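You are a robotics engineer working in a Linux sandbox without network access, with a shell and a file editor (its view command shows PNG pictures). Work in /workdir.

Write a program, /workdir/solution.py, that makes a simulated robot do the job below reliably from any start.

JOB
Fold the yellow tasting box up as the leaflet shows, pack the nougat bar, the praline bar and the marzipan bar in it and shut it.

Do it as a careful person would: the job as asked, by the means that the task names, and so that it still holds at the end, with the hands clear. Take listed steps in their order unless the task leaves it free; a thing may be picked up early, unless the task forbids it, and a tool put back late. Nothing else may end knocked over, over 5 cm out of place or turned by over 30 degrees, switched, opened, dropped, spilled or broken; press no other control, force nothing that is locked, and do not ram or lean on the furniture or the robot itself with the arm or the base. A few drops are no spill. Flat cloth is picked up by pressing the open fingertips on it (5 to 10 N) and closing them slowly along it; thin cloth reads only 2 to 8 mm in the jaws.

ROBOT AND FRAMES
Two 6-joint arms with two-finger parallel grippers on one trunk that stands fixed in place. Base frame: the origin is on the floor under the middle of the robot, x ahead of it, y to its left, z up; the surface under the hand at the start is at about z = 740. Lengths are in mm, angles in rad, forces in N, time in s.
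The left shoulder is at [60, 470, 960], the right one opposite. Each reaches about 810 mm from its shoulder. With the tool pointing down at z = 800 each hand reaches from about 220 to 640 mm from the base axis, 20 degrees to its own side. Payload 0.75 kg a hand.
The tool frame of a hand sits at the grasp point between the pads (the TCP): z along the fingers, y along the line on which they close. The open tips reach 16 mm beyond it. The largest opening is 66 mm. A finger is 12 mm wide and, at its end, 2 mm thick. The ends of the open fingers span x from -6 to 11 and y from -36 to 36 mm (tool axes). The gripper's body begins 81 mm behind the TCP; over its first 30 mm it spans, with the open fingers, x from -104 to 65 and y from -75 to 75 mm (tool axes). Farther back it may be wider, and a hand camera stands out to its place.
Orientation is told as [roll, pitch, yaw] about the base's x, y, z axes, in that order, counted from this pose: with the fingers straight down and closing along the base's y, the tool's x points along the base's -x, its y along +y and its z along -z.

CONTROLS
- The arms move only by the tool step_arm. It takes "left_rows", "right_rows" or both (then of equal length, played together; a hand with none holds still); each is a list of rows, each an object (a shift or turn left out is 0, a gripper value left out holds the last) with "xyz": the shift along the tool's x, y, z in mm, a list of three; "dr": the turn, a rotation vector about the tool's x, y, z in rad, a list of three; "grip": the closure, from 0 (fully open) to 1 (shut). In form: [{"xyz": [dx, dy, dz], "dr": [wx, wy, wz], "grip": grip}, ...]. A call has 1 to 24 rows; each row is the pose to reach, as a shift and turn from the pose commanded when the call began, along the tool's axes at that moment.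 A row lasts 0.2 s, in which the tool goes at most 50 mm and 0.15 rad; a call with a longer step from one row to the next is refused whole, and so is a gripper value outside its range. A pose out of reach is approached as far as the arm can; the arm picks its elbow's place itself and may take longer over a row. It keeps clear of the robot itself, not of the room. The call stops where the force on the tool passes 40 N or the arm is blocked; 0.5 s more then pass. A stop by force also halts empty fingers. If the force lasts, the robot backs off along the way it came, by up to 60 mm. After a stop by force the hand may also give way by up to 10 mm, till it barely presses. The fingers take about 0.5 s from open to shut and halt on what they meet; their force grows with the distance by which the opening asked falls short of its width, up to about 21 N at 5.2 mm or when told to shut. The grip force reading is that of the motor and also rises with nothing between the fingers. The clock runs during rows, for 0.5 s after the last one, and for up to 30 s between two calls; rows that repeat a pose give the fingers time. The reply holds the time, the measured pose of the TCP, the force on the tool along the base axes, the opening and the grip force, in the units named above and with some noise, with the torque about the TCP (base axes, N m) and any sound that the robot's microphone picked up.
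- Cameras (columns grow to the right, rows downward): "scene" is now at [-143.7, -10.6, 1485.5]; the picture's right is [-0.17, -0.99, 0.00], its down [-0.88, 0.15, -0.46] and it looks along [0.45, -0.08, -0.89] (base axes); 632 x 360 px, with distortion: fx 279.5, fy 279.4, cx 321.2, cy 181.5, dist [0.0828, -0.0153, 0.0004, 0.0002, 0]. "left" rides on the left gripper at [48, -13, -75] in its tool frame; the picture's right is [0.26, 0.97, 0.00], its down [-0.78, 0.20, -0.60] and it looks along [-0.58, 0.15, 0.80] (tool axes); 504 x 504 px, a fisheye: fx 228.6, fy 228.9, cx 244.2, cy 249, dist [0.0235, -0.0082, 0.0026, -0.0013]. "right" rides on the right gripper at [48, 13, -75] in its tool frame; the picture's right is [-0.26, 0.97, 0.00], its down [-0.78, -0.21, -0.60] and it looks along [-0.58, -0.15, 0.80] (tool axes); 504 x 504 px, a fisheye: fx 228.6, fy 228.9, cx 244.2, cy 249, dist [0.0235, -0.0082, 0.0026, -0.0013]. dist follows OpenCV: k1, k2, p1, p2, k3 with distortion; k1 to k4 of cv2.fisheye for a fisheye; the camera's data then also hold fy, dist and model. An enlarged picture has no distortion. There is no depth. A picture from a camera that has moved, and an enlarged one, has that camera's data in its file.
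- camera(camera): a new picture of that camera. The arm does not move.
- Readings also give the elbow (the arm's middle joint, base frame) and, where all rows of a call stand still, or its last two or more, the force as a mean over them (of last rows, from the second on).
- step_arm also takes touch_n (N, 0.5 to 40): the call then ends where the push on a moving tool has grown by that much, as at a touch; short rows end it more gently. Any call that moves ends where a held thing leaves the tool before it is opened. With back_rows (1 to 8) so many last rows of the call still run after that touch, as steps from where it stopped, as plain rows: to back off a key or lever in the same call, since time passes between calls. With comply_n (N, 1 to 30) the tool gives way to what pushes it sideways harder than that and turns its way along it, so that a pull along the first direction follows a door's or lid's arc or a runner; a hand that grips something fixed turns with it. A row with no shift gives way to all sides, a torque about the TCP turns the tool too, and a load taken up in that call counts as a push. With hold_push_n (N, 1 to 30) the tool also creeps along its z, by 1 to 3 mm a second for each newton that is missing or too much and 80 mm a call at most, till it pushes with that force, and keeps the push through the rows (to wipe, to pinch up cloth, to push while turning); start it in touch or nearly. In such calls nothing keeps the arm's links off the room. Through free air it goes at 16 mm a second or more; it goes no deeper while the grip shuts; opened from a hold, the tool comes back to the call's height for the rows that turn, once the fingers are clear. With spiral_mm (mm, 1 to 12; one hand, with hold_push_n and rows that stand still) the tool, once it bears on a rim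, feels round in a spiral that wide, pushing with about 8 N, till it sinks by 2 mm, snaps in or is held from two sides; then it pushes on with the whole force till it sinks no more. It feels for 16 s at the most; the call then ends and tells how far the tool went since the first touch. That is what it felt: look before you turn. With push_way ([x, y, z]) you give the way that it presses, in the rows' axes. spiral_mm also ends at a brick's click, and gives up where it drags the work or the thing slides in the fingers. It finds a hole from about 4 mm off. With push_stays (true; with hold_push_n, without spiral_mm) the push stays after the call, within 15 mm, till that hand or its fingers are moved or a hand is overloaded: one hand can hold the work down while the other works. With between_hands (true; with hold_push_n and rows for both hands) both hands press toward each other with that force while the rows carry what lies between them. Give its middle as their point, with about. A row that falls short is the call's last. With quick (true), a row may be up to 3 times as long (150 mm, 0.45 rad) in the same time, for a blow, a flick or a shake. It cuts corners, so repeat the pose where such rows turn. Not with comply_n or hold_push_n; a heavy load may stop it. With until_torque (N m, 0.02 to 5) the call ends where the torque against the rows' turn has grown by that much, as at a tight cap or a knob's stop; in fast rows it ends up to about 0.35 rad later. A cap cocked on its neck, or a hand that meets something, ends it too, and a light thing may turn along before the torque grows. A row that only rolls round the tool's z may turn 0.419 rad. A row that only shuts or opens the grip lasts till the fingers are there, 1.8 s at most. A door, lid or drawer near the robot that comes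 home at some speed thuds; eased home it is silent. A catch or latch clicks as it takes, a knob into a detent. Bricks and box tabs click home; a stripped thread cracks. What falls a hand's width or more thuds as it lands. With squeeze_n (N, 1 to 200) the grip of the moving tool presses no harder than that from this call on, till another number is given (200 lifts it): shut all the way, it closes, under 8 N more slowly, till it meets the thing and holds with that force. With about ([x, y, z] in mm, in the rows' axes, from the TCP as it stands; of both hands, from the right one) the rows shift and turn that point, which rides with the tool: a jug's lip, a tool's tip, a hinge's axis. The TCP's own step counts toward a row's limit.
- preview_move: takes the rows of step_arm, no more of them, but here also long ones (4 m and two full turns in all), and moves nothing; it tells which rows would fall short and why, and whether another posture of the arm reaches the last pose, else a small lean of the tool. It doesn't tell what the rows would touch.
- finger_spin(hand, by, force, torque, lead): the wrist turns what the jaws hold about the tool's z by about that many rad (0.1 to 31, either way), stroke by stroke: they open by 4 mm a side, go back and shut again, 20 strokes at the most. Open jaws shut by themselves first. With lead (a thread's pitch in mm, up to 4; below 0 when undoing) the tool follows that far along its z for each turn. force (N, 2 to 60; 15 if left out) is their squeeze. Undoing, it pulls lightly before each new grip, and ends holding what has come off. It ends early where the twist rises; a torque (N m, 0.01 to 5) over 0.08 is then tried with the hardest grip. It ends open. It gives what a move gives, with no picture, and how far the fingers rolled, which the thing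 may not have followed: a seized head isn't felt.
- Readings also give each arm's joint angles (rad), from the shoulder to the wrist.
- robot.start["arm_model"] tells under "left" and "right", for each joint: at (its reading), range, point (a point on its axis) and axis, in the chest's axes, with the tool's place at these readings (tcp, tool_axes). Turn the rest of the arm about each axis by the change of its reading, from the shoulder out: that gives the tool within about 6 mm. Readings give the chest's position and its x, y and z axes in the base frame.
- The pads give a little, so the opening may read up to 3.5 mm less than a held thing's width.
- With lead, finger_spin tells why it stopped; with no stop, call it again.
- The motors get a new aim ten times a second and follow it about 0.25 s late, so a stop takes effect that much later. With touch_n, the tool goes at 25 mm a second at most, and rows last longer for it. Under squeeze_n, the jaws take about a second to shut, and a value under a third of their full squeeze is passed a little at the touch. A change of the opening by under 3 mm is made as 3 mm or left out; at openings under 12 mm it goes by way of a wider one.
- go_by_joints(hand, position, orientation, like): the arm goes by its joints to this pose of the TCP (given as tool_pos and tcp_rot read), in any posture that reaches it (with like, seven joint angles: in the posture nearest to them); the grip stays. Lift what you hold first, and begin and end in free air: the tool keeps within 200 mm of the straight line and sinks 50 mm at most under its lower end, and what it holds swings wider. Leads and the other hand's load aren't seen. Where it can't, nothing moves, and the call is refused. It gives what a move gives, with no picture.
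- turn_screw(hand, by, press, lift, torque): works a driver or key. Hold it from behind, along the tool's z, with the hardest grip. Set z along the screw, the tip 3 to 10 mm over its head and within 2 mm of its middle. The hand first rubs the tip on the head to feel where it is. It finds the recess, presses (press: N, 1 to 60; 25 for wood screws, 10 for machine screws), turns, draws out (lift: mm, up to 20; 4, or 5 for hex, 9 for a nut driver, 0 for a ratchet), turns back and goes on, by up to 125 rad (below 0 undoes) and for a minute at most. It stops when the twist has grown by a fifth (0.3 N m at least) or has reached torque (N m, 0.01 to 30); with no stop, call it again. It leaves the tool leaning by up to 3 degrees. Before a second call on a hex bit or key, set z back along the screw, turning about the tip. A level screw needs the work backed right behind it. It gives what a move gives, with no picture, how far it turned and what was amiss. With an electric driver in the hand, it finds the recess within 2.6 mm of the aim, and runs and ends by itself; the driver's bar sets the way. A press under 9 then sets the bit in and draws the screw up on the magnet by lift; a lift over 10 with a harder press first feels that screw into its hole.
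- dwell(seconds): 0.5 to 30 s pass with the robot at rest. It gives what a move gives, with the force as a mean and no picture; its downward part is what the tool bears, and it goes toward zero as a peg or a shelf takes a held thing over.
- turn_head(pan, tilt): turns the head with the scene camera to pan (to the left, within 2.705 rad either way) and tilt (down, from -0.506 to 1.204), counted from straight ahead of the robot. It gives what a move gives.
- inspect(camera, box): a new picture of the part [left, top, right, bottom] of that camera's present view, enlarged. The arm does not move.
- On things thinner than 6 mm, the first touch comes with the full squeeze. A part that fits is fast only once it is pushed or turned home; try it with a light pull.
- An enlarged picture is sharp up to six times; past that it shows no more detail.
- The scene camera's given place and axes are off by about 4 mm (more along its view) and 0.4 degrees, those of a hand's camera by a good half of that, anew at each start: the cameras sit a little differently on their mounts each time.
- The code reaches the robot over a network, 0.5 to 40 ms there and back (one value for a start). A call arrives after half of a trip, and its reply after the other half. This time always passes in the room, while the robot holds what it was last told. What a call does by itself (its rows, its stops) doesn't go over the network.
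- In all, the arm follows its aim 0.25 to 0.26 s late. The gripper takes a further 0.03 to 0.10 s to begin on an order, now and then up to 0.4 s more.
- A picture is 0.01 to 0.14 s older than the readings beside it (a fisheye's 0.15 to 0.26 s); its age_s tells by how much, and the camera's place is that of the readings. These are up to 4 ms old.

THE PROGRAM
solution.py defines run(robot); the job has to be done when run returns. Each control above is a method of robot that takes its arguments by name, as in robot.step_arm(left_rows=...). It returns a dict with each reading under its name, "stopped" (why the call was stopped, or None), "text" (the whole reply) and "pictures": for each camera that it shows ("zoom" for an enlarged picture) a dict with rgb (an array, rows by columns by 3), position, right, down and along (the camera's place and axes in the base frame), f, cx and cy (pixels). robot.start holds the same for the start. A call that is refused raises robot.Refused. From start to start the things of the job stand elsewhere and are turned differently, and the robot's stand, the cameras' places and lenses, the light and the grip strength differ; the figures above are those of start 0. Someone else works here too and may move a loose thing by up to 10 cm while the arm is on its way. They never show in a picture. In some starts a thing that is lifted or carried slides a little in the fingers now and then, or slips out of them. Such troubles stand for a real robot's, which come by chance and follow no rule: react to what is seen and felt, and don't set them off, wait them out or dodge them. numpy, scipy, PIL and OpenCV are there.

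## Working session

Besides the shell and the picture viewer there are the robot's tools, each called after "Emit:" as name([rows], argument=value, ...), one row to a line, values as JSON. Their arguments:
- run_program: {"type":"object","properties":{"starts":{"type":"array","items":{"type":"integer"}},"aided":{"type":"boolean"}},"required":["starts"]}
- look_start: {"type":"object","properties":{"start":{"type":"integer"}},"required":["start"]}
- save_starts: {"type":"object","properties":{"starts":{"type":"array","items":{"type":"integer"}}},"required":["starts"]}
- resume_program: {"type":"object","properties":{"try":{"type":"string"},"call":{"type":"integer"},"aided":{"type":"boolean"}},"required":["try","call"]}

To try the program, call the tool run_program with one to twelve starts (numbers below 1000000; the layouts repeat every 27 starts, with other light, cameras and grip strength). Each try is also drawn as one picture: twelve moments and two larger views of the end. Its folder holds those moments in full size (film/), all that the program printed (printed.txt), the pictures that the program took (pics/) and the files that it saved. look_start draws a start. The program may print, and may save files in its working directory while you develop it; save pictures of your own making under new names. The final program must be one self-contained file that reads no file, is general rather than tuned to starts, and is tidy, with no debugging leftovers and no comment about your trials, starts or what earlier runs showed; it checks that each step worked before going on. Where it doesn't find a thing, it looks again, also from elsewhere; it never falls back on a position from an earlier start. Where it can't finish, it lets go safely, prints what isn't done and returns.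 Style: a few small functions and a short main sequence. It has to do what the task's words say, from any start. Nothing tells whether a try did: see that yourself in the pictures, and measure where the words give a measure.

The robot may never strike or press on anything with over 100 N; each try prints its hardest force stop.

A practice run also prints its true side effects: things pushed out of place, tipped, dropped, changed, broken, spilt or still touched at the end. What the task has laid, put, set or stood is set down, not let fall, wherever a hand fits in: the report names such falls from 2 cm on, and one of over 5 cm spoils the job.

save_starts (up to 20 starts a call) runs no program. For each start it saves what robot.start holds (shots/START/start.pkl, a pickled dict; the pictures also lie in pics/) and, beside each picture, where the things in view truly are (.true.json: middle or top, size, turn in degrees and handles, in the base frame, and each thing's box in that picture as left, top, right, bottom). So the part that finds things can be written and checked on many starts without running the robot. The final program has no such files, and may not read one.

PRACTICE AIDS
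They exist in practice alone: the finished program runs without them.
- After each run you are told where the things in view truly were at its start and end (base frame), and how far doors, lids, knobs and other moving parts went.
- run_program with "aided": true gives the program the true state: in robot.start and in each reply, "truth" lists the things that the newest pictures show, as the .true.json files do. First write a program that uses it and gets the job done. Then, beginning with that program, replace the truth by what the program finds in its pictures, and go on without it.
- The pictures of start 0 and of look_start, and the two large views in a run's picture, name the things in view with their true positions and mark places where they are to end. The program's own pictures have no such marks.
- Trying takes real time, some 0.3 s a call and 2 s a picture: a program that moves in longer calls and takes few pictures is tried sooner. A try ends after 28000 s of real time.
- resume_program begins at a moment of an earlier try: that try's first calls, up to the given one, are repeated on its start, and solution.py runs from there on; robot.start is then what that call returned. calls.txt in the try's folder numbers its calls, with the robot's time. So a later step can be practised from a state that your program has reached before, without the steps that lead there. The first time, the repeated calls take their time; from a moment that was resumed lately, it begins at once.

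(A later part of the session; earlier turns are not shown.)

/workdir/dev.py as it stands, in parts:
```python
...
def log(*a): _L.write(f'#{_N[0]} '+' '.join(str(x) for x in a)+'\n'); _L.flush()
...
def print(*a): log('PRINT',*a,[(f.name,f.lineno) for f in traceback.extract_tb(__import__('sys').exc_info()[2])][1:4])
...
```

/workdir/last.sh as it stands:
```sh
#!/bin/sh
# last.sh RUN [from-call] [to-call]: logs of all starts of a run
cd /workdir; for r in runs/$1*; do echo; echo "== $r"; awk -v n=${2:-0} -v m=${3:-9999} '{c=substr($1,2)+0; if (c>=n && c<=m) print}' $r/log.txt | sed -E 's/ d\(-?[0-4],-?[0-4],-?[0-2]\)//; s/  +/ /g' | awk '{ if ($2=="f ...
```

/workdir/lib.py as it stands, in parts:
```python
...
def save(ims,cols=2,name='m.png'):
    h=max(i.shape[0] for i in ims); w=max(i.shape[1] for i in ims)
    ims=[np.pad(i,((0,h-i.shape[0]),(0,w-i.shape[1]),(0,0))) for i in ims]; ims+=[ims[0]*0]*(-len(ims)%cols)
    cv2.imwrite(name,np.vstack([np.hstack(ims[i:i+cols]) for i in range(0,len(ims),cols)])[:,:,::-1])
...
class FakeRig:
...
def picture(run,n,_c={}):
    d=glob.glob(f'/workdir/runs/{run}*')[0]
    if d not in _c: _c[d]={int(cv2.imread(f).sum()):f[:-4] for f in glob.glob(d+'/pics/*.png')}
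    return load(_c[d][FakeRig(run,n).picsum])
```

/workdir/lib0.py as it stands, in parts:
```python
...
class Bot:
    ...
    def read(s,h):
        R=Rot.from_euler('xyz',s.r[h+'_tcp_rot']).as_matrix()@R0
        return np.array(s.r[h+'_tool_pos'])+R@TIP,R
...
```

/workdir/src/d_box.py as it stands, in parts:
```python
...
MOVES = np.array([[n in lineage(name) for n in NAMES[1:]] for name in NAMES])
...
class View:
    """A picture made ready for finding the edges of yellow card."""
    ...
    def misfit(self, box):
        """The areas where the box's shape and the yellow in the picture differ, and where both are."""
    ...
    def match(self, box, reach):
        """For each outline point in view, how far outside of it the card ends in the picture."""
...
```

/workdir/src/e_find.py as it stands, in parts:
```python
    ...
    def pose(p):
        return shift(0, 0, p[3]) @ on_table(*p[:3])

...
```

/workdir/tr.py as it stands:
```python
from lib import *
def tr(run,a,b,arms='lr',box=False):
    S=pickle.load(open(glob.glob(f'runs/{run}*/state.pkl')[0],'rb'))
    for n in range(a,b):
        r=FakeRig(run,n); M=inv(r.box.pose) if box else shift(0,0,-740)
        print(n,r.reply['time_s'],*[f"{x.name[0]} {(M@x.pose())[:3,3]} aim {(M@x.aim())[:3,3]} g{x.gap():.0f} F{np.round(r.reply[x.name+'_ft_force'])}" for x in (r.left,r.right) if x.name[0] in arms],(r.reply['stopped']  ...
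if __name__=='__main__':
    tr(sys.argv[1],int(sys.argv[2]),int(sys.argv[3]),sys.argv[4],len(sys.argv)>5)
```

Emit:
run_program(starts=[0,1,2,3,5,6], aided=true)

```text
start 0: the program ran to its end; ended at 504 s after 314 calls; force stops 0; side effects: none; picture: runs/088_start0/film.png
truly, at the start (base frame, mm): yellow tasting box middle [451.0, 51.0, 741.0], turned -165.0 degrees; nougat bar middle [348.0, -268.0, 750.0], turned -109.0 degrees; yellow tasting box inside top [451.0, 49.0, 743.0], turned -165.0 degrees; praline bar middle [462.0, -299.0, 750.0], turned -160.0 degrees; marzipan bar middle [493.0, 418.0, 750.0], turned -143.0 degrees; yellow tasting box inner wall middle [418.0, 170.0, 741.0], turned to 0.0 degrees (shut 90.0, open 0.0); yellow tasting box wall top middle [424.0, 149.0, 741.0], turned to -0.0 degrees (shut 90.0, open 0.0); yellow tasting box front wall middle [429.0, 128.0, 741.0], turned to -0.0 degrees (shut 90.0, open 0.0); yellow tasting box right back ear middle [375.0, -52.0, 741.0], turned to 0.0 degrees (shut 90.0, open 0.0); yellow tasting box right lid wing middle [405.0, -125.0, 741.0], turned to 0.0 degrees (shut 90.0, open 0.0); yellow tasting box right front ear middle [333.0, 102.0, 741.0], turned to -0.0 degrees (shut 90.0, open 0.0); yellow tasting box right side middle [354.0, 24.0, 741.0], turned to 0.0 degrees (shut 90.0, open 0.0); yellow tasting box left front ear middle [526.0, 155.0, 741.0], turned to 0.0 degrees (shut 90.0, open 0.0); yellow tasting box lid middle [492.0, -99.0, 741.0], turned to -0.0 degrees (shut 90.0, open 0.0); yellow tasting box back wall middle [472.0, -27.0, 741.0], turned to -0.0 degrees (shut 90.0, open 0.0); yellow tasting box lid flap middle [510.0, -167.0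, 741.0], turned to 0.0 degrees (shut 90.0, open 0.0)
truly, at the end (base frame, mm): yellow tasting box middle [449.0, 18.0, 742.0], turned -87.0 degrees; nougat bar middle [348.0, -268.0, 750.0], turned -109.0 degrees; yellow tasting box inside top [451.0, 18.0, 743.0], turned -87.0 degrees; praline bar middle [462.0, -299.0, 750.0], turned -160.0 degrees; marzipan bar middle [493.0, 418.0, 750.0], turned -143.0 degrees; yellow tasting box left side middle [445.0, 103.0, 760.0], turned to 78.7 degrees (shut 90.0, open 0.0); yellow tasting box left front ear middle [385.0, 78.0, 764.0], turned to 84.2 degrees (shut 90.0, open 0.0); yellow tasting box right front ear middle [391.0, -46.0, 763.0], turned to 83.6 degrees (shut 90.0, open 0.0); yellow tasting box right side middle [453.0, -66.0, 760.0], turned to 82.5 degrees (shut 90.0, open 0.0); yellow tasting box left back ear middle [505.0, 85.0, 764.0], turned to 86.2 degrees (shut 90.0, open 0.0); yellow tasting box inner wall middle [361.0, 14.0, 789.0], turned to 0.5 degrees (shut 90.0, open 0.0)
truly, parts that move: yellow tasting box inner wall turns from 90 (shut) to 0 (open) degrees: 0 at the start, -0.8 to 13.8 on the way, 0.5 at the end; yellow tasting box wall top turns from 90 (shut) to 0 (open) degrees: -0 at the start, -0.2 to 105 on the way, 58.5 at the end; yellow tasting box front wall turns from 90 (shut) to 0 (open) degrees: -0 at the start, -0.1 to 92.4 on the way, 37.7 at the end; yellow tasting box right back ear turns from 90 (shut) to 0 (open) degrees: 0 at the start, -8.3 to 146.5 on the way, 82.9 at the end; yellow tasting box right lid wing turns from 90 (shut) to 0 (open) degrees: 0 at the start, 0 to 0.1 on the way, 0.1 at the end; yellow tasting box right front ear turns from 90 (shut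) to 0 (open) degrees: -0 at the start, -8.4 to 148.1 on the way, 83.6 at the end; yellow tasting box right side turns from 90 (shut) to 0 (open) degrees: 0 at the start, 0 to 138.1 on the way, 82.5 at the end; yellow tasting box left front ear turns from 90 (shut) to 0 (open) degrees: 0 at the start, -11.8 to 149.1 on the way, 84.2 at the end

start 1: the program ran to its end; ended at 505 s after 328 calls; force stops 0; side effects: none; picture: runs/088_start1/film.png
truly, at the start (base frame, mm): yellow tasting box middle [389.0, 81.0, 741.0], turned 157.0 degrees; nougat bar middle [358.0, -293.0, 750.0], turned 175.0 degrees; yellow tasting box inside top [389.0, 79.0, 743.0], turned 157.0 degrees; praline bar middle [468.0, -255.0, 750.0], turned -18.0 degrees; marzipan bar middle [407.0, 327.0, 750.0], turned 24.0 degrees; yellow tasting box right front ear middle [329.0, 194.0, 741.0], turned to 0.0 degrees (shut 90.0, open 0.0); yellow tasting box right side middle [297.0, 119.0, 741.0], turned to 0.0 degrees (shut 90.0, open 0.0); yellow tasting box lid flap middle [302.0, -128.0, 741.0], turned to 0.0 degrees (shut 90.0, open 0.0); yellow tasting box front wall middle [420.0, 155.0, 741.0], turned to -0.0 degrees (shut 90.0, open 0.0); yellow tasting box wall top middle [429.0, 175.0, 741.0], turned to -0.0 degrees (shut 90.0, open 0.0); yellow tasting box lid middle [329.0, -63.0, 741.0], turned to -0.0 degrees (shut 90.0, open 0.0); yellow tasting box right lid wing middle [245.0, -30.0, 741.0], turned to 0.0 degrees (shut 90.0, open 0.0); yellow tasting box inner wall middle [437.0, 195.0, 741.0], turned to 0.0 degrees (shut 90.0, open 0.0); yellow tasting box right back ear middle [266.0, 46.0, 741.0], turned to 0.0 degrees (shut 90.0, open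 0.0); yellow tasting box back wall middle [358.0, 7.0, 741.0], turned to -0.0 degrees (shut 90.0, open 0.0); yellow tasting box left lid wing middle [411.0, -100.0, 741.0], turned to 0.0 degrees (shut 90.0, open 0.0)
truly, at the end (base frame, mm): yellow tasting box middle [426.0, 25.0, 742.0], turned -89.0 degrees; nougat bar middle [358.0, -293.0, 750.0], turned 175.0 degrees; yellow tasting box inside top [428.0, 25.0, 743.0], turned -89.0 degrees; praline bar middle [468.0, -255.0, 750.0], turned -18.0 degrees; marzipan bar middle [407.0, 327.0, 750.0], turned 24.0 degrees; yellow tasting box left side middle [425.0, 110.0, 760.0], turned to 78.8 degrees (shut 90.0, open 0.0); yellow tasting box left front ear middle [364.0, 87.0, 764.0], turned to 83.4 degrees (shut 90.0, open 0.0); yellow tasting box left back ear middle [485.0, 90.0, 764.0], turned to 84.7 degrees (shut 90.0, open 0.0); yellow tasting box right side middle [427.0, -59.0, 760.0], turned to 82.5 degrees (shut 90.0, open 0.0); yellow tasting box inner wall middle [331.0, 23.0, 783.0], turned to 1.8 degrees (shut 90.0, open 0.0); yellow tasting box right front ear middle [366.0, -38.0, 763.0], turned to 83.0 degrees (shut 90.0, open 0.0); yellow tasting box wall top middle [331.0, 23.0, 762.0], turned to 60.4 degrees (shut 90.0, open 0.0); yellow tasting box front wall middle [348.0, 24.0, 750.0], turned to 27.1 degrees (shut 90.0, open 0.0)
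truly, parts that move: yellow tasting box right front ear turns from 90 (shut) to 0 (open) degrees: 0 at the start, -8.9 to 147.8 on the way, 83 at the end; yellow tasting box right side turns from 90 (shut) to 0 (open) degrees: 0 at the start, 0 to 138.4 on the way, 82.5 at the end; yellow tasting box lid flap turns from 90 (shut) to 0 (open) degrees: 0 at the start, 0 to 0.1 on the way, 0.1 at the end; yellow tasting box front wall turns from 90 (shut) to 0 (open) degrees: -0 at the start, -0.1 to 92.4 on the way, 27.1 at the end; yellow tasting box wall top turns from 90 (shut) to 0 (open) degrees: -0 at the start, -0.1 to 108.6 on the way, 60.4 at the end; yellow tasting box lid turns from 90 (shut) to 0 (open) degrees: -0 at the start, -0.2 to 0.4 on the way, -0.1 at the end; yellow tasting box right lid wing turns from 90 (shut) to 0 (open) degrees: 0 at the start, 0 to 0.1 on the way, 0.1 at the end; yellow tasting box inner wall turns from 90 (shut) to 0 (open) degrees: 0 at the start, -0.7 to 10.6 on the way, 1.8 at the end

start 2: the program ran to its end; ended at 690 s after 446 calls; force stops 1, the hardest at 40 N; side effects: none; picture: runs/088_start2/film.png
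truly, at the start (base frame, mm): yellow tasting box middle [435.0, 21.0, 741.0], turned -26.0 degrees; nougat bar middle [412.0, -315.0, 750.0], turned -68.0 degrees; yellow tasting box inside top [436.0, 23.0, 743.0], turned -26.0 degrees; praline bar middle [576.0, -255.0, 750.0], turned 72.0 degrees; marzipan bar middle [358.0, 284.0, 750.0], turned -5.0 degrees; yellow tasting box left side middle [345.0, 65.0, 741.0], turned to 0.0 degrees (shut 90.0, open 0.0); yellow tasting box inner wall middle [381.0, -90.0, 741.0], turned to 0.0 degrees (shut 90.0, open 0.0); yellow tasting box left back ear middle [380.0, 136.0, 741.0], turned to 0.0 degrees (shut 90.0, open 0.0); yellow tasting box left front ear middle [310.0, -8.0, 741.0], turned to 0.0 degrees (shut 90.0, open 0.0); yellow tasting box wall top middle [391.0, -71.0, 741.0], turned to -0.0 degrees (shut 90.0, open 0.0); yellow tasting box front wall middle [400.0, -51.0, 741.0], turned to -0.0 degrees (shut 90.0, open 0.0); yellow tasting box left lid wing middle [423.0, 203.0, 741.0], turned to 0.0 degrees (shut 90.0, open 0.0); yellow tasting box right front ear middle [490.0, -95.0, 741.0], turned to -0.0 degrees (shut 90.0, open 0.0); yellow tasting box back wall middle [470.0, 94.0, 741.0], turned to -0.0 degrees (shut 90.0, open 0.0); yellow tasting box lid middle [503.0, 161.0, 741.0], turned to -0.0 degrees (shut 90.0, open 0.0); yellow tasting box right side middle [526.0, -22.0, 741.0], turned to 0.0 degrees (shut 90.0, open 0.0)
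truly, at the end (base frame, mm): yellow tasting box middle [470.0, 11.0, 742.0], turned -80.0 degrees; nougat bar middle [412.0, -315.0, 750.0], turned -68.0 degrees; yellow tasting box inside top [472.0, 11.0, 743.0], turned -80.0 degrees; praline bar middle [576.0, -255.0, 750.0], turned 72.0 degrees; marzipan bar middle [467.0, 346.0, 750.0], turned 29.0 degrees; yellow tasting box left side middle [456.0, 91.0, 760.0], turned to 90.0 degrees (shut 90.0, open 0.0); yellow tasting box right side middle [484.0, -70.0, 760.0], turned to 89.1 degrees (shut 90.0, open 0.0); yellow tasting box left back ear middle [520.0, 81.0, 760.0], turned to 81.7 degrees (shut 90.0, open 0.0)
truly, parts that move: yellow tasting box left side turns from 90 (shut) to 0 (open) degrees: 0 at the start, -0.1 to 142.9 on the way, 90 at the end; yellow tasting box inner wall turns from 90 (shut) to 0 (open) degrees: 0 at the start, -1.3 to 119.5 on the way, 89.3 at the end; yellow tasting box left back ear turns from 90 (shut) to 0 (open) degrees: 0 at the start, -20.1 to 144.4 on the way, 81.7 at the end; yellow tasting box left front ear turns from 90 (shut) to 0 (open) degrees: 0 at the start, -20.1 to 150.2 on the way, 89.5 at the end; yellow tasting box wall top turns from 90 (shut) to 0 (open) degrees: -0 at the start, -0.1 to 91.7 on the way, 89.6 at the end; yellow tasting box front wall turns from 90 (shut) to 0 (open) degrees: -0 at the start, -0.1 to 93.5 on the way, 89.2 at the end; yellow tasting box left lid wing turns from 90 (shut) to 0 (open) degrees: 0 at the start, 0 to 4.5 on the way, 1.3 at the end; yellow tasting box right front ear turns from 90 (shut) to 0 (open) degrees: -0 at the start, -12.2 to 147.7 on the way, 89.4 at the end

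start 3: the program ran to its end; ended at 502 s after 312 calls; force stops 0; side effects: none; picture: runs/088_start3/film.png
truly, at the start (base frame, mm): yellow tasting box middle [481.0, -63.0, 741.0], turned 8.0 degrees; nougat bar middle [437.0, -302.0, 750.0], turned -175.0 degrees; yellow tasting box inside top [481.0, -62.0, 743.0], turned 8.0 degrees; praline bar middle [579.0, -334.0, 750.0], turned 95.0 degrees; marzipan bar middle [396.0, 315.0, 750.0], turned -136.0 degrees; yellow tasting box inner wall middle [499.0, -186.0, 741.0], turned to 0.0 degrees (shut 90.0, open 0.0); yellow tasting box wall top middle [496.0, -165.0, 741.0], turned to -0.0 degrees (shut 90.0, open 0.0); yellow tasting box left front ear middle [394.0, -158.0, 741.0], turned to 0.0 degrees (shut 90.0, open 0.0); yellow tasting box front wall middle [493.0, -143.0, 741.0], turned to -0.0 degrees (shut 90.0, open 0.0); yellow tasting box left lid wing middle [369.0, 80.0, 741.0], turned to 0.0 degrees (shut 90.0, open 0.0); yellow tasting box left back ear middle [371.0, 1.0, 741.0], turned to 0.0 degrees (shut 90.0, open 0.0); yellow tasting box right front ear middle [591.0, -129.0, 741.0], turned to 0.0 degrees (shut 90.0, open 0.0); yellow tasting box lid middle [459.0, 90.0, 741.0], turned to -0.0 degrees (shut 90.0, open 0.0); yellow tasting box lid flap middle [449.0, 160.0, 741.0], turned to 0.0 degrees (shut 90.0, open 0.0); yellow tasting box left side middle [382.0, -78.0, 741.0], turned to 0.0 degrees (shut 90.0, open 0.0); yellow tasting box back wall middle [470.0, 16.0, 741.0], turned to -0.0 degrees (shut 90.0, open 0.0)
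truly, at the end (base frame, mm): yellow tasting box middle [434.0, 24.0, 742.0], turned -85.0 degrees; nougat bar middle [437.0, -302.0, 750.0], turned -175.0 degrees; yellow tasting box inside top [435.0, 24.0, 743.0], turned -85.0 degrees; praline bar middle [579.0, -334.0, 750.0], turned 95.0 degrees; marzipan bar middle [396.0, 315.0, 750.0], turned -136.0 degrees; yellow tasting box left side middle [426.0, 108.0, 760.0], turned to 81.1 degrees (shut 90.0, open 0.0); yellow tasting box left front ear middle [368.0, 80.0, 763.0], turned to 85.0 degrees (shut 90.0, open 0.0); yellow tasting box left back ear middle [488.0, 92.0, 763.0], turned to 83.3 degrees (shut 90.0, open 0.0); yellow tasting box right front ear middle [379.0, -43.0, 763.0], turned to 83.6 degrees (shut 90.0, open 0.0); yellow tasting box right side middle [441.0, -60.0, 760.0], turned to 81.6 degrees (shut 90.0, open 0.0); yellow tasting box inner wall middle [345.0, 16.0, 790.0], turned to 0.7 degrees (shut 90.0, open 0.0)
truly, parts that move: yellow tasting box inner wall turns from 90 (shut) to 0 (open) degrees: 0 at the start, -1.3 to 6.2 on the way, 0.7 at the end; yellow tasting box wall top turns from 90 (shut) to 0 (open) degrees: -0 at the start, -0.1 to 93.2 on the way, 52.3 at the end; yellow tasting box left front ear turns from 90 (shut) to 0 (open) degrees: 0 at the start, -6.2 to 151 on the way, 85 at the end; yellow tasting box front wall turns from 90 (shut) to 0 (open) degrees: -0 at the start, -0.1 to 92 on the way, 39.1 at the end; yellow tasting box left lid wing turns from 90 (shut) to 0 (open) degrees: 0 at the start, 0 to 4.3 on the way, 1.4 at the end; yellow tasting box left back ear turns from 90 (shut) to 0 (open) degrees: 0 at the start, -6.2 to 147.3 on the way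, 83.3 at the end; yellow tasting box right front ear turns from 90 (shut) to 0 (open) degrees: 0 at the start, -5.1 to 148.3 on the way, 83.6 at the end; yellow tasting box lid turns from 90 (shut) to 0 (open) degrees: -0 at the start, -0.1 to 0.3 on the way, -0.1 at the end

start 5: the program ran to its end; ended at 523 s after 328 calls; force stops 0; side effects: none; picture: runs/088_start5/film.png
truly, at the start (base frame, mm): yellow tasting box middle [354.0, -98.0, 741.0], turned 24.0 degrees; nougat bar middle [424.0, -410.0, 750.0], turned -77.0 degrees; yellow tasting box inside top [354.0, -97.0, 743.0], turned 24.0 degrees; praline bar middle [564.0, -250.0, 750.0], turned 142.0 degrees; marzipan bar middle [345.0, 330.0, 750.0], turned -23.0 degrees; yellow tasting box left front ear middle [296.0, -213.0, 741.0], turned to 0.0 degrees (shut 90.0, open 0.0); yellow tasting box inner wall middle [405.0, -211.0, 741.0], turned to 0.0 degrees (shut 90.0, open 0.0); yellow tasting box wall top middle [396.0, -192.0, 741.0], turned to -0.0 degrees (shut 90.0, open 0.0); yellow tasting box front wall middle [387.0, -172.0, 741.0], turned to -0.0 degrees (shut 90.0, open 0.0); yellow tasting box right lid wing middle [372.0, 83.0, 741.0], turned to 0.0 degrees (shut 90.0, open 0.0); yellow tasting box lid middle [291.0, 43.0, 741.0], turned to -0.0 degrees (shut 90.0, open 0.0); yellow tasting box right back ear middle [413.0, 15.0, 741.0], turned to 0.0 degrees (shut 90.0, open 0.0); yellow tasting box back wall middle [321.0, -25.0, 741.0], turned to -0.0 degrees (shut 90.0, open 0.0); yellow tasting box lid flap middle [262.0, 108.0, 741.0], turned to 0.0 degrees (shut 90.0, open 0.0); yellow tasting box left side middle [263.0, -139.0, 741.0],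 turned to 0.0 degrees (shut 90.0, open 0.0); yellow tasting box right side middle [446.0, -57.0, 741.0], turned to 0.0 degrees (shut 90.0, open 0.0)
truly, at the end (base frame, mm): yellow tasting box middle [446.0, 13.0, 742.0], turned -82.0 degrees; nougat bar middle [424.0, -410.0, 750.0], turned -77.0 degrees; yellow tasting box inside top [448.0, 13.0, 743.0], turned -82.0 degrees; praline bar middle [564.0, -250.0, 750.0], turned 142.0 degrees; marzipan bar middle [345.0, 330.0, 750.0], turned -23.0 degrees; yellow tasting box left side middle [434.0, 97.0, 760.0], turned to 78.9 degrees (shut 90.0, open 0.0); yellow tasting box left front ear middle [376.0, 66.0, 764.0], turned to 82.5 degrees (shut 90.0, open 0.0); yellow tasting box right front ear middle [395.0, -56.0, 762.0], turned to 84.3 degrees (shut 90.0, open 0.0); yellow tasting box left back ear middle [496.0, 86.0, 764.0], turned to 83.6 degrees (shut 90.0, open 0.0); yellow tasting box right side middle [458.0, -70.0, 760.0], turned to 83.6 degrees (shut 90.0, open 0.0)
truly, parts that move: yellow tasting box left front ear turns from 90 (shut) to 0 (open) degrees: 0 at the start, -14.7 to 146.2 on the way, 82.5 at the end; yellow tasting box inner wall turns from 90 (shut) to 0 (open) degrees: 0 at the start, -1.3 to 8.2 on the way, 0.8 at the end; yellow tasting box wall top turns from 90 (shut) to 0 (open) degrees: -0 at the start, -0.1 to 87.9 on the way, 49.1 at the end; yellow tasting box front wall turns from 90 (shut) to 0 (open) degrees: -0 at the start, -0.1 to 91.5 on the way, 41.7 at the end; yellow tasting box right lid wing turns from 90 (shut) to 0 (open) degrees: 0 at the start, 0 to 0.1 on the way, 0.1 at the end; yellow tasting box lid turns from 90 (shut) to 0 (open) degrees: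 -0 at the start, -0.1 to 0.3 on the way, -0.1 at the end; yellow tasting box right back ear turns from 90 (shut) to 0 (open) degrees: 0 at the start, -12.2 to 147.5 on the way, 83.2 at the end; yellow tasting box back wall turns from 90 (shut) to 0 (open) degrees: -0 at the start, -0.3 to 7.1 on the way, 0 at the end

start 6: the program ran to its end; ended at 550 s after 340 calls; force stops 0; side effects: none; picture: runs/088_start6/film.png
truly, at the start (base frame, mm): yellow tasting box middle [438.0, -33.0, 741.0], turned 10.0 degrees; nougat bar middle [528.0, -225.0, 750.0], turned 128.0 degrees; yellow tasting box inside top [438.0, -31.0, 743.0], turned 10.0 degrees; praline bar middle [471.0, -372.0, 750.0], turned -108.0 degrees; marzipan bar middle [472.0, 383.0, 750.0], turned 103.0 degrees; yellow tasting box left back ear middle [326.0, 29.0, 741.0], turned to 0.0 degrees (shut 90.0, open 0.0); yellow tasting box left lid wing middle [322.0, 107.0, 741.0], turned to 0.0 degrees (shut 90.0, open 0.0); yellow tasting box back wall middle [424.0, 46.0, 741.0], turned to -0.0 degrees (shut 90.0, open 0.0); yellow tasting box lid middle [412.0, 120.0, 741.0], turned to -0.0 degrees (shut 90.0, open 0.0); yellow tasting box left side middle [339.0, -50.0, 741.0], turned to 0.0 degrees (shut 90.0, open 0.0); yellow tasting box lid flap middle [400.0, 190.0, 741.0], turned to 0.0 degrees (shut 90.0, open 0.0); yellow tasting box right lid wing middle [500.0, 138.0, 741.0], turned to 0.0 degrees (shut 90.0, open 0.0); yellow tasting box left front ear middle [353.0, -129.0, 741.0], turned to 0.0 degrees (shut 90.0, open 0.0); yellow tasting box right back ear middle [523.0, 63.0, 741.0], turned to 0.0 degrees (shut 90.0, open 0.0); yellow tasting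 box inner wall middle [459.0, -155.0, 741.0], turned to 0.0 degrees (shut 90.0, open 0.0); yellow tasting box wall top middle [455.0, -133.0, 741.0], turned to -0.0 degrees (shut 90.0, open 0.0)
truly, at the end (base frame, mm): yellow tasting box middle [461.0, -14.0, 742.0], turned -63.0 degrees; nougat bar middle [585.0, -311.0, 750.0], turned 117.0 degrees; yellow tasting box inside top [462.0, -13.0, 743.0], turned -63.0 degrees; praline bar middle [471.0, -372.0, 750.0], turned -108.0 degrees; marzipan bar middle [472.0, 383.0, 750.0], turned 103.0 degrees; yellow tasting box right front ear middle [434.0, -96.0, 763.0], turned to 83.3 degrees (shut 90.0, open 0.0); yellow tasting box inner wall middle [351.0, -70.0, 742.0], turned to -1.2 degrees (shut 90.0, open 0.0); yellow tasting box left side middle [420.0, 65.0, 759.0], turned to 67.3 degrees (shut 90.0, open 0.0); yellow tasting box wall top middle [370.0, -60.0, 742.0], turned to 2.9 degrees (shut 90.0, open 0.0); yellow tasting box left back ear middle [488.0, 80.0, 766.0], turned to 65.2 degrees (shut 90.0, open 0.0); yellow tasting box right side middle [499.0, -89.0, 760.0], turned to 82.3 degrees (shut 90.0, open 0.0); yellow tasting box front wall middle [389.0, -50.0, 742.0], turned to 0.1 degrees (shut 90.0, open 0.0); yellow tasting box left lid wing middle [560.0, 138.0, 742.0], turned to 1.3 degrees (shut 90.0, open 0.0)
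truly, parts that move: yellow tasting box left back ear turns from 90 (shut) to 0 (open) degrees: 0 at the start, -11.3 to 144.1 on the way, 65.2 at the end; yellow tasting box left lid wing turns from 90 (shut) to 0 (open) degrees: 0 at the start, 0 to 4.4 on the way, 1.3 at the end; yellow tasting box back wall turns from 90 (shut) to 0 (open) degrees: -0 at the start, -0.1 to 7.1 on the way, 0 at the end; yellow tasting box lid turns from 90 (shut) to 0 (open) degrees: -0 at the start, -0.1 to 0.3 on the way, -0 at the end; yellow tasting box left side turns from 90 (shut) to 0 (open) degrees: 0 at the start, -0.1 to 139.5 on the way, 67.3 at the end; yellow tasting box lid flap turns from 90 (shut) to 0 (open) degrees: 0 at the start, 0 to 0.4 on the way, 0.4 at the end; yellow tasting box right lid wing turns from 90 (shut) to 0 (open) degrees: 0 at the start, 0 to 0.3 on the way, 0.3 at the end; yellow tasting box left front ear turns from 90 (shut) to 0 (open) degrees: 0 at the start, -11.3 to 149.3 on the way, 83.7 at the end
```

```bash
cd /workdir; python3 sm.py 088
```

```text
088_start0 #21shove(mis0.24) #36shove #49shove #65side=82 #107side=83 #136ear=84 #153ear=86 #169ear=84 #186ear=83 #202pry #223raise #241bend #256bend <<the inner wall is not in the hand [(bend_inner_wall, 1007), (require, 24)]>> #276bend <<the inner wall is not in the hand [(bend_inner_wall, 1007), (require, 24)]>> #296bend 
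   #314 EXC #314 EXC [('experiment', 1591), ('steps', 1544), ('fold_front', 1373), ('fold', 1324)] Trouble('the wall top does not stay folded')
088_start1 #21shove(mis0.48) #36shove(mis0.29) #51shove #64shove #80side=82 #121side=81 #150ear=83 #167ear=85 #183ear=83 #200ear=85 #216pry #237raise #253bend=50/0 #268bend <<the inner wall is not in the hand [(bend_inner_wall, 1007), (require, 24)]>>=54/10 #288bend <<the inner wall is not in the hand [(bend_inner_wall, 1007), (require, 24)]>>=57/15 #308bend <<the inner wall is not in the hand [(bend_inner_wall, 1007), (require, 24)]>>=60/20 
   #328 EXC #328 EXC [('experiment', 1591), ('steps', 1544), ('fold_front', 1373), ('fold', 1324)] Trouble('the wall top does not stay folded')
088_start2 #22aside #37shove(mis0.23) #52shove #65shove #81side=83 #122side=85 #151ear=85 #168ear=82 #184ear=83 #201ear=82 #217pry #234pry #251raise #267bend <<the inner wall is not in the hand [(bend_inner_wall, 1007), (require, 24)]>> #286bend #302lock <<stopped in row 2 (right hand):  at 40 N  [(lock_front, 1045), (roll_front, 1030), (track, 250)]>> #326lock #358lock <<the tabs have not clicked [(lock_front, 1054), (require, 24)]>> #402lock <<the tabs have not clicked [(lock_front, 1054), (require, 24)]>> 
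   #446 EXC #446 EXC [('experiment', 1591), ('steps', 1544), ('fold_front', 1374), ('fold', 1324)] Trouble('the front wall does not stay folded')
088_start3 #21shove(mis0.25) #36shove(mis0.28) #51shove #64shove #80side=81 #122side=82 #151ear=85 #168ear=83 #184ear=84 #201ear=84 #217pry #234raise #252bend #267bend <<the box is not as it was [(bend_inner_wall, 1003), (approach, 789), (look, 1520)]>> #282bend #297bend <<the box is not as it was [(bend_inner_wall, 1003), (approach, 789), (look, 1520)]>> 
   #312 EXC #312 EXC [('experiment', 1591), ('steps', 1544), ('fold_front', 1373), ('fold', 1324)] Trouble('the wall top does not stay folded')
088_start5 #21shove #34shove(mis0.24) #49shove(mis0.25) #64shove #80side=83 #121side=84 #150ear=83 #167ear=84 #183ear=84 #200ear=83 #216pry #233pry #250raise #268bend #283bend <<the box is not as it was [(bend_inner_wall, 1003), (approach, 789), (look, 1520)]>> #298bend #313bend <<the box is not as it was [(bend_inner_wall, 1003), (approach, 789), (look, 1520)]>> 
   #328 EXC #328 EXC [('experiment', 1591), ('steps', 1544), ('fold_front', 1373), ('fold', 1324)] Trouble('the wall top does not stay folded')
088_start6 #20aside #40shove(mis0.22) #55shove(mis0.18) #71side #112side=82 #155side=83 #184ear=84/97 #201ear=82/75 #217ear=84/94 #234ear <<the right hand cannot reach there [(fold_ear, 951), (move, 244), (_p, 1588)]>>(mis0.39) #256ear #272pry #289pry #306pry #323pry 
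   #340 EXC #340 EXC [('experiment', 1591), ('steps', 1544), ('fold_front', 1371), ('fold', 1324)] Trouble('the wall top does not stay folded')
```

```bash
cd /workdir && W=500 ./last.sh 088_start0 202 276; W=500 ./last.sh 088_start1 237 268;  W=500 ./last.sh 088_start3 234 267; W=500 ./last.sh 088_start5 216 283; W=600 ./last.sh 088_start2 217 402
```

```text
== runs/088_start0
 | survey 0.02 408,6,-94 RBE=83
#202 MARK after 3 fold_ears t 326.5 real 330
#202 pry_front | look l [0,0,0] 0.02 408,6,-94 | held (-38, 22) [-41,22,4] | look r [1,2,0] 0.01 430,13,-94 (86,1)/(84,1) (78,1)/(78,-3) (78,2)/(78,5) (49,47)/(62,46) (85,53)/(84,58) | survey 0.02 430,12,-93
#223 raise_front | look l [0,0,0] 0.01 430,12,-93 WT=21 | held (-38, 22) [-40,22,5] | look r [-2,1,0] 0.01 431,12,-93 (77,1)/(72,2) (-0,26)/(-2,28) | peek 433,14,-93 FW=92/-0 LFE=101/83 RFE=106/86 (63,17)/(62,22) | peek NEAR 7 rail-finger 234 | survey 0.03 433,12,-93 LFE=84 RFE=84 WT=22/7
#241 bend_inner_wall | look l [0,0,-1] 0.02 433,12,-93 FW=48 WT=22/7 | held (-38, 22) [-40,22,4] | look r [-2,-2,1] 0.01 435,13,-93 WT=22/15 | survey 0.04 438,13,-90
#256 bend_inner_wall | look l [0,0,1] 0.01 438,13,-90 FW=33/42 WT=50/0 | held (-38, 22) [-41,21,4] | look r [1,-1,-1] 0.14 437,15,-90 WT=50/0 FW=33/39
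#267 PRINT bend_inner_wall: the inner wall is not in the hand [('bend_inner_wall', 1007), ('require', 24)] | survey 0.03 443,15,-89
#276 bend_inner_wall

== runs/088_start1
 | survey 0.03 423,8,-94 d(9,-3,0)
#237 raise_front | look l [0,-1,0] 0.01 423,8,-94 d(8,-2,1) WT=14 | held (-38, 22) [-42,23,1] | look r [2,0,-1] 0.01 422,11,-95 d(9,-1,-0) (75,2)/(72,2) (-1,27)/(-2,28) | peek 422,12,-94 d(9,-2,-1) FW=92/-0 LFE=101/85 RFE=105/85 (63,12)/(62,22) | peek NEAR 8 rail-finger 246 | survey 0.04 423,11,-94 d(9,-3,0) LFE=83 RFE=83 WT=16/7
#253 bend_inner_wall | look l [0,0,0] 0.02 423,11,-94 d(8,-2,1) FW=48 WT=16/7 | held (-38, 22) [-42,21,1] | look r [-4,-5,-2] 0.01 421,16,-95 d(10,-4,-0) | peek NEAR 14 rail-dummy 261 | survey 0.05 426,17,-89 d(10,-2,0) WT=50/0
#268 bend_inner_wall

== runs/088_start3
 | survey 0.04 429,14,-90
#234 raise_front | look l [0,0,-1] 0.02 429,14,-90 WT=13 | held (-38, 22) [-40,22,3] | look r [2,-1,0] 0.02 428,17,-90 (75,1)/(72,2) (-1,24)/(-2,28) | peek 429,18,-90 FW=92/-0 LFE=102/87 RFE=100/86 (63,16)/(62,22) | peek NEAR 9 rail-finger 245 | survey 0.05 429,18,-90 LFE=85 RFE=84 WT=16/7
#252 bend_inner_wall | look l [0,0,1] 0.02 429,18,-90 FW=48 WT=16/7 | held (-38, 22) [-40,22,4] | look r [-3,0,1] 0.02 429,20,-90 | survey 0.05 432,20,-87
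#267 bend_inner_wall

== runs/088_start5
 | survey 0.02 403,-2,-87 RBE=83
#216 MARK after 3 fold_ears t 333.9 real 346
#216 pry_front | look l [-1,-1,0] 0.01 403,-2,-87 | held (-38, 22) [-39,22,5] | look r [2,0,-2] 0.01 424,3,-87 (84,0)/(85,1) (78,0)/(78,-3) (77,1)/(78,5) (41,44)/(62,46) (85,54)/(84,58) | survey 0.02 426,2,-86
#233 pry_front | look l [0,0,0] 0.01 426,2,-86 WT=5 | held (-38, 22) [-39,22,5] | look r [2,-1,0] 0.01 435,8,-87 (84,0)/(84,1) (78,-0)/(78,-3) (77,1)/(78,5) (46,39)/(62,46) (86,54)/(84,58) | survey 0.02 436,7,-86
#250 raise_front | look l [0,-1,0] 0.01 436,7,-86 FW=11/0 WT=7/26 | held (-38, 22) [-41,22,4] | look r [1,0,0] 0.02 437,8,-86 WT=7/25 FW=11/0 (73,1)/(72,2) (-1,25)/(-2,28) | peek 438,10,-86 WT=8/25 FW=92/0 LFE=96/85 RFE=100/86 (62,18)/(62,22) | peek NEAR 9 rail-finger 261 | survey 0.03 438,10,-86 LFE=83 RFE=84
#268 bend_inner_wall | look l [0,1,0] 0.01 438,10,-86 FW=48 | held (-38, 22) [-39,22,5] | look r [-3,1,3] 0.01 438,11,-86 | survey 0.02 440,12,-84
#283 bend_inner_wall

== runs/088_start2
 | survey 0.02 405,-14,-86 d(-4,8,0) RBE=82
#217 MARK after 3 fold_ears t 345.3 real 354
#217 pry_front | look l [0,0,0] 0.01 405,-14,-86 d(-2,7,-1) | held (-38, 22) [-39,24,7] | look r [1,1,-2] 0.01 429,-11,-86 d(-5,6,-0) (85,1)/(85,1) (78,1)/(78,-3) (77,1)/(78,5) (44,44)/(62,46) (85,55)/(84,58) | survey 0.02 431,-11,-84 d(-4,9,0)
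#234 pry_front | look l [0,1,0] 0.01 431,-11,-84 d(-2,8,-1) WT=5 | held (-38, 22) [-39,23,7] | look r [0,1,0] 0.02 443,-8,-84 d(-5,7,0) (85,1)/(84,1) (77,1)/(78,-3) (76,2)/(78,5) (50,39)/(62,46) (85,54)/(84,58) | survey 0.02 444,-9,-83 d(-4,9,-0)
#251 raise_front | look l [0,0,-1] 0.01 444,-9,-83 d(-2,9,-1) FW=9/0 WT=7/28 | held (-38, 22) [-39,23,7] | look r [1,-1,-2] 0.02 445,-8,-84 d(-4,6,1) WT=7/24 FW=9/0 (74,-0)/(72,2) (-2,27)/(-2,28) | peek 446,-7,-83 d(-5,5,-0) WT=8/24 FW=92/0 LFE=98/86 RFE=107/85 (63,19)/(62,22) | peek NEAR 11 rail-finger 260 | survey 0.03 446,-7,-83 d(-2,8,0) RFE=83 LFE=85
#267 bend_inner_wall | look l [0,1,1] 0.02 446,-7,-83 d(-2,8,-0) FW=48/68 | held (-38, 22) [-39,22,7] | look r [-1,1,4] 0.02 447,-8,-83 d(-2,9,0)
#277 PRINT bend_inner_wall: the inner wall is not in the hand [('bend_inner_wall', 1007), ('require', 24)] | survey 0.08 448,-7,-83 d(-3,8,0)
#286 bend_inner_wall | look l [0,0,0] 0.01 448,-7,-83 d(-2,8,-0) FW=37/51 WT=7/0 | held (-38, 22) [-39,22,7] | look r [-1,0,1] 0.02 449,-7,-84 d(-2,8,1) WT=7/0 | survey 0.03 451,-6,-82 d(-4,9,0)
#302 lock_front | look l [0,0,0] 0.01 451,-6,-82 d(-2,8,-0) FW=46 WT=47 | held (-38, 22) [-40,24,8] | look r [-1,1,-1] 0.02 452,-6,-82 d(-4,8,0)
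#315 PRINT lock_front: a move fell short: stopped in row 2 (right hand): the force on the tool passed its limit at 40 N (the readings are from after the stop); the commanded pose is now the measured one [('lock_front', 1045), ('roll_front', 1030), ('track', 250)] | survey 0.02 454,-5,-80 d(-4,8,0) IW=20/0
#326 lock_front | look l [0,0,0] 0.02 454,-5,-80 d(-3,8,-0) IW=20/0 FW=53 | held (-38, 22) [-39,23,8] | look r [1,0,0] 0.03 454,-5,-80 d(-4,7,-0) IW=20/0 WT=47/57 FW=53/60 | look l [2,-4,4] 0.03 453,-1,-80 tilt1 d(-4,5,-0) RFE=90 WT=61/70 IW=118/110 FW=91 RS=87 LFE=90 LS=87
#353 TXT heard: click, click | survey 0.04 454,-3,-80 d(-4,9,0)
#358 lock_front | look l [-3,3,-1] 0.08 454,-3,-80 d(-1,6,0) WT=82 IW=96 FW=89/70 | held (-38, 22) [-36,22,11] | look r [-3,-3,3] 0.03 454,-1,-81 d(3,7,1) FW=89/72 RS=88/81 | look l [1,-2,0] 0.02 461,3,-77 d(-7,4,-2) IW=98/110 WT=82/70
#392 PRINT lock_front: the tabs have not clicked [('lock_front', 1054), ('require', 24)] | survey 0.04 463,0,-80 d(-5,10,0)
#402 lock_front
```

```bash
cd /workdir && python3 - <<'E'
exec(open('/workdir/lib.py').read())
ims=[cv2.imread(f'runs/088_start{s}/v{n}.jpg')[150:440,230:560,::-1] for s,n in ((0,256),(1,268),(3,267),(5,283),(2,326),(2,358))]
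save([cv2.resize(i,None,fx=1.3,fy=1.3) for i in ims],3)
E
```

```text
(no output)
```

View /workdir/m.png

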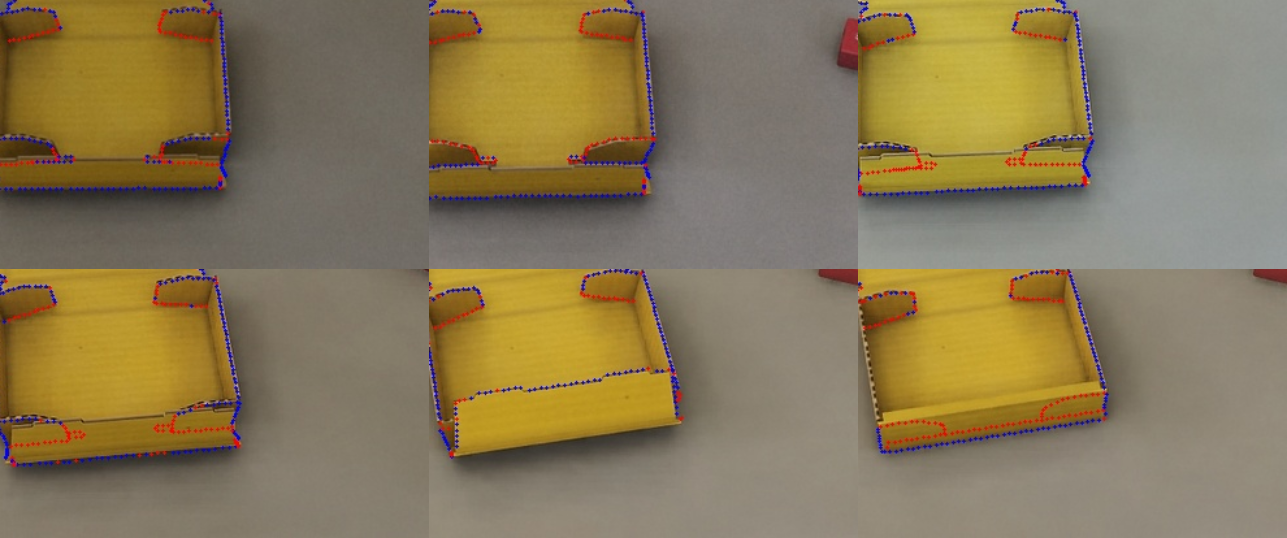

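```bash
cd /workdir && cat >> lib.py <<'E'
def true_angles(r):
    T=r.truth; T=T['things'] if isinstance(T,dict) else T
    return {t['name'].replace('yellow tasting box','').strip():t['now'] for t in T if 'now' in t}
def looks(d,acts,kind):
    act=None
    for l in open(d+'/log.txt'):
        w=l.split()
        if len(w)>1 and not l.split(' ',1)[1].startswith(' ') and w[1] not in('TXT','PRINT','MARK'): act=w[1]
        if act in acts and ' '.join(w[1:3]).startswith(kind): yield int(w[0][1:]),act
E
cat > t6.py <<'E'
from lib import *
from multiprocessing import Pool
def one(a):
    run,n,act=a; r=FakeRig(run,n); box=r.box; v=View(picture(run,n),r.right.pose()@r.right.mount); T=true_angles(r)
    names=['front wall','wall top']; moving=MOVES[:,0]
    def cost(angles):
        box.angles.update(zip(names, angles)); m = v.match(box, 5)
        own, good = moving[m.panels] & ~m.covered, m.found & (np.abs(m.misses) < 4)
        return v.misfit(box)[0] / 12 - (own & good).sum() + 0.3 * (own & ~good).sum()
    G=np.mgrid[25:75:5,0:70:7].reshape(2,-1).T; c=np.array([cost(g) for g in G]); b=G[c.argmin()]; far=np.abs(G[:,1]-b[1])>20
    return f"{run[4:]} {n} {act[:4]} true {[round(T.get(k,-1)) for k in names+['inner wall']]} best {b} margin {c[far].min()-c.min():.0f}"
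J=[(d[5:],n,act) for d in sorted(glob.glob('runs/088*')) for n,act in looks(d,('bend_inner_wall','lock_front'),'look r')]
with Pool(8) as p: print('\n'.join(p.map(one,J)))
E
nproc; time python3 t6.py
```

```text
2
start0 247 bend true [48, 22, 1] best [50 21] margin 41
start0 262 bend true [33, 50, 1] best [40 42] margin 55
start0 282 bend true [31, 54, 1] best [40 42] margin 35
start0 302 bend true [29, 58, 2] best [30 63] margin 23
start1 259 bend true [48, 16, 2] best [50 14] margin 62
start1 274 bend true [31, 50, 2] best [35 49] margin 71
start1 294 bend true [32, 54, 2] best [30 63] margin 18
start1 314 bend true [28, 57, 2] best [30 56] margin 48
start2 273 bend true [47, 8, 1] best [50  7] margin 77
start2 292 bend true [37, 7, 1] best [40  7] margin 79
start2 308 lock true [46, 47, 1] best [45 56] margin 51
start2 332 lock true [53, 47, 20] best [60 56] margin 134
start2 364 lock true [89, 82, 97] best [70 14] margin 11
start2 408 lock true [89, 88, 91] best [70 14] margin 26
start3 258 bend true [48, 16, 1] best [55  7] margin 69
start3 273 bend true [38, 50, 2] best [45 56] margin 36
start3 288 bend true [38, 50, 2] best [45 56] margin 33
start3 303 bend true [39, 52, 1] best [50 42] margin 17
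start5 274 bend true [47, 8, 1] best [45 14] margin 104
start5 289 bend true [42, 48, 1] best [45 49] margin 36
start5 304 bend true [42, 48, 1] best [50 42] margin 19
start5 319 bend true [42, 49, 1] best [45 49] margin 40
real	0m13.589s
user	0m26.019s
sys	0m0.540s
```

```bash
cd /workdir && W=700 ./last.sh 088_start6 71 272; python3 tr.py 088_start2 309 316 r b | sed -E 's/ +/ /g';  python3 tr.py 088_start2 333 345 r b | sed -E 's/ +/ /g'
```

```text
== runs/088_start6

#71 MARK after 1 lay_out t 80.6 real 73
#71 fold_side right | look l [-4,0,0] 0.1 415,-16,-77 d(-11,16,-10) | held (-103, 0) [-102,2,6] | look r [-4,7,1] 0.1 419,-19,-77 d(-13,17,-8) (40,3)/(44,1) (29,3)/(37,-3) (19,4)/(37,5) (10,57)/(28,56) (55,51)/(55,55) (52,8)/(50,10) (44,3)/(24,2) | look r [2,-9,-1] 0.02 411,28,-87 (19,18)/(23,15) | peek 411,29,-87 d(2,-5,-1) | survey 0.04 410,28,-87 d(-6,5,0)
#112 fold_side right | look l [3,2,2] 0.01 410,28,-87 d(-6,7,-3) | held (-103, 0) [-101,2,8] | look r [-4,7,0] 0.01 413,25,-87 d(-7,5,0) (41,1)/(43,1) (36,1)/(37,-3) (34,2)/(37,5) (25,55)/(28,56) (55,51)/(55,55) (53,7)/(50,10) (33,2)/(24,2) | look r [-2,1,1] 0.01 415,28,-87 d(-6,4,0) RS=21 LS=15 (19,6)/(23,15) (17,10)/(23,15) (14,14)/(23,15) | peek 416,29,-86 d(-7,3,-1) RS=138/24 RBE=-8/-0 RFE=-8/-0 | survey 0.03 416,28,-86 d(-6,7,0) RFE=-1 RS=82
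#155 fold_side left | look r [2,-1,0] 0.01 416,28,-86 d(-7,6,0) RBE=-1 | held (38, 20) [40,21,5] | look l [-3,3,-5] 0.01 417,28,-86 d(-6,6,-1) (30,2)/(24,2) (17,13)/(23,15) | peek 417,27,-86 d(-6,7,-1) LS=140/14 LBE=-11/-0 LFE=-11/0 | survey 0.04 418,27,-86 d(-7,6,0) LFE=-0 LS=83 LBE=-0
#184 MARK after 2 fold_sides t 261.8 real 257
#184 fold_ear left -1 | look r [0,0,0] 0.01 418,27,-86 d(-7,6,0) | held (38, 20) [40,19,4] | look l [0,-3,2] 0.01 419,26,-86 d(-5,7,-1) | peek NEAR 3 dummy-rail 195 | survey 0.03 417,25,-83 d(-11,5,0) LFE=84/97
#201 fold_ear left 1 | look r [-3,1,0] 0.02 417,25,-83 d(-10,5,0) LFE=84/94 | held (38, -20) [41,-19,4] | look l [-2,-5,3] 0.01 418,24,-83 d(-7,5,-1) LFE=84/94 | peek NEAR 4 dummy-rail 211 | survey 0.03 418,24,-82 d(-10,5,-0) LFE=84/95 LBE=82/75
#217 fold_ear right -1 | look l [-2,0,-2] 0.01 418,24,-82 d(-7,4,-2) LBE=82/75 LFE=84/92 | held (-38, 20) [-38,21,6] | look r [1,0,1] 0.01 420,24,-82 d(-8,5,-0) LBE=82/75 LS=79 | peek NEAR 3 rail-dummy 228 | survey 0.03 419,24,-83 d(-10,6,0) LFE=84/93 LBE=82/75 RFE=84/94
#234 fold_ear right 1 | look l [-1,0,0] 0.02 419,24,-83 d(-8,6,-1) LBE=82/75 RFE=84/93 | held (-38, -20) [-37,-17,7] | look r [0,-2,0] 0.0 421,23,-83 d(-10,7,-0) RFE=84/93
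#244 PRINT fold_ear: the right hand cannot reach there [('fold_ear', 951), ('move', 244), ('_p', 1588)] | peek NEAR 4 rail-dummy 244 | survey 0.39 0.05 394,-19,-66 d(-6,7,1) RFE=83/96 RS=66/84 LBE=65/76 LS=67/76 LFE=84/91
#256 fold_ear right 1 | look l [1,1,0] 0.01 394,-19,-66 d(-6,8,-0) LFE=84/91 LBE=65/76 RFE=83/94 RS=66/75 RBE=82/54 | held (-38, -20) [-37,-19,6] | look r [-1,1,-1] 0.0 396,-20,-65 d(-8,8,-1) RBE=82/54 RS=66/74 LBE=65/76 RFE=83/94 | peek NEAR 5 rail-dummy 266 | survey 0.04 396,-20,-65 d(-6,7,0) RS=82 LBE=65/73
#272 MARK after 3 fold_ears t 435.8 real 454
#272 pry_front
309 498.2 r [ 46.2 -123.9 58.1] aim [ 45. -125. 58.] g36 F[1. 2. 5.] 
310 499.4 r [ 46.4 -97.5 57.1] aim [ 45. -96. 58.] g36 F[-9. -9. 2.] 
311 500.5 r [ 48.6 -74.6 60. ] aim [ 45. -78. 61.] g36 F[-10. -8. 2.] 
312 501.4 r [ 48.7 -62.1 56.1] aim [ 45. -65. 56.] g36 F[-11. -10. 4.] 
313 502.3 r [ 48.4 -55.2 50.5] aim [ 45. -57. 46.] g36 F[-13. -15. 11.] 
314 503.2 r [ 47.2 -52.2 44.3] aim [ 45. -53.5 37. ] g35 F[-16. -24. 24.] 
315 504.4 r [ 45.6 -49.5 44.9] aim [ 45. -53.5 29. ] g31 F[-1. -1. 6.] stopped in row 2 (right hand):
333 531.4 r [ 45.4 -124.6 57.1] aim [ 45. -125. 58.] g36 F[2. 2. 4.] 
334 532.5 r [ 47.7 -97.4 56.1] aim [ 45. -96. 58.] g36 F[ -9. -10. 2.] 
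335 533.6 r [ 48.7 -73.7 60.3] aim [ 45. -78. 61.] g35 F[-10. -10. 2.] 
336 534.5 r [ 48.8 -62.6 55.6] aim [ 45. -65. 56.] g35 F[-11. -10. 1.] 
337 535.4 r [ 48.5 -54.7 46.7] aim [ 45. -57. 46.] g35 F[-10. -12. 6.] 
338 536.4 r [ 47.9 -50.6 41.8] aim [ 45. -53.5 37. ] g35 F[-10. -19. 17.] 
339 537.3 r [ 45.8 -48.7 37.7] aim [ 45. -53.5 29. ] g32 F[ -2. -13. 20.] 
340 538.2 r [ 39.9 -50.7 24.3] aim [ 45. -53. 21.] g30 F[ -0. -10. 16.] 
341 539.1 r [ 39.1 -49.6 18.5] aim [ 45. -52.5 12. ] g30 F[-1. -5. 15.] 
342 541.2 r [ 38.2 -54.1 17.2] aim [ 45. -57. 9.] g16 F[ 9. 11. 0.] 
343 543.4 r [ 40. -56.1 16.2] aim [ 45. -57. 9.] g8 F[7. 9. 1.] 
344 545.9 r [ 40. -56.1 16.3] aim [ 45. -57. 9.] g8 F[6. 8. 0.] 
```

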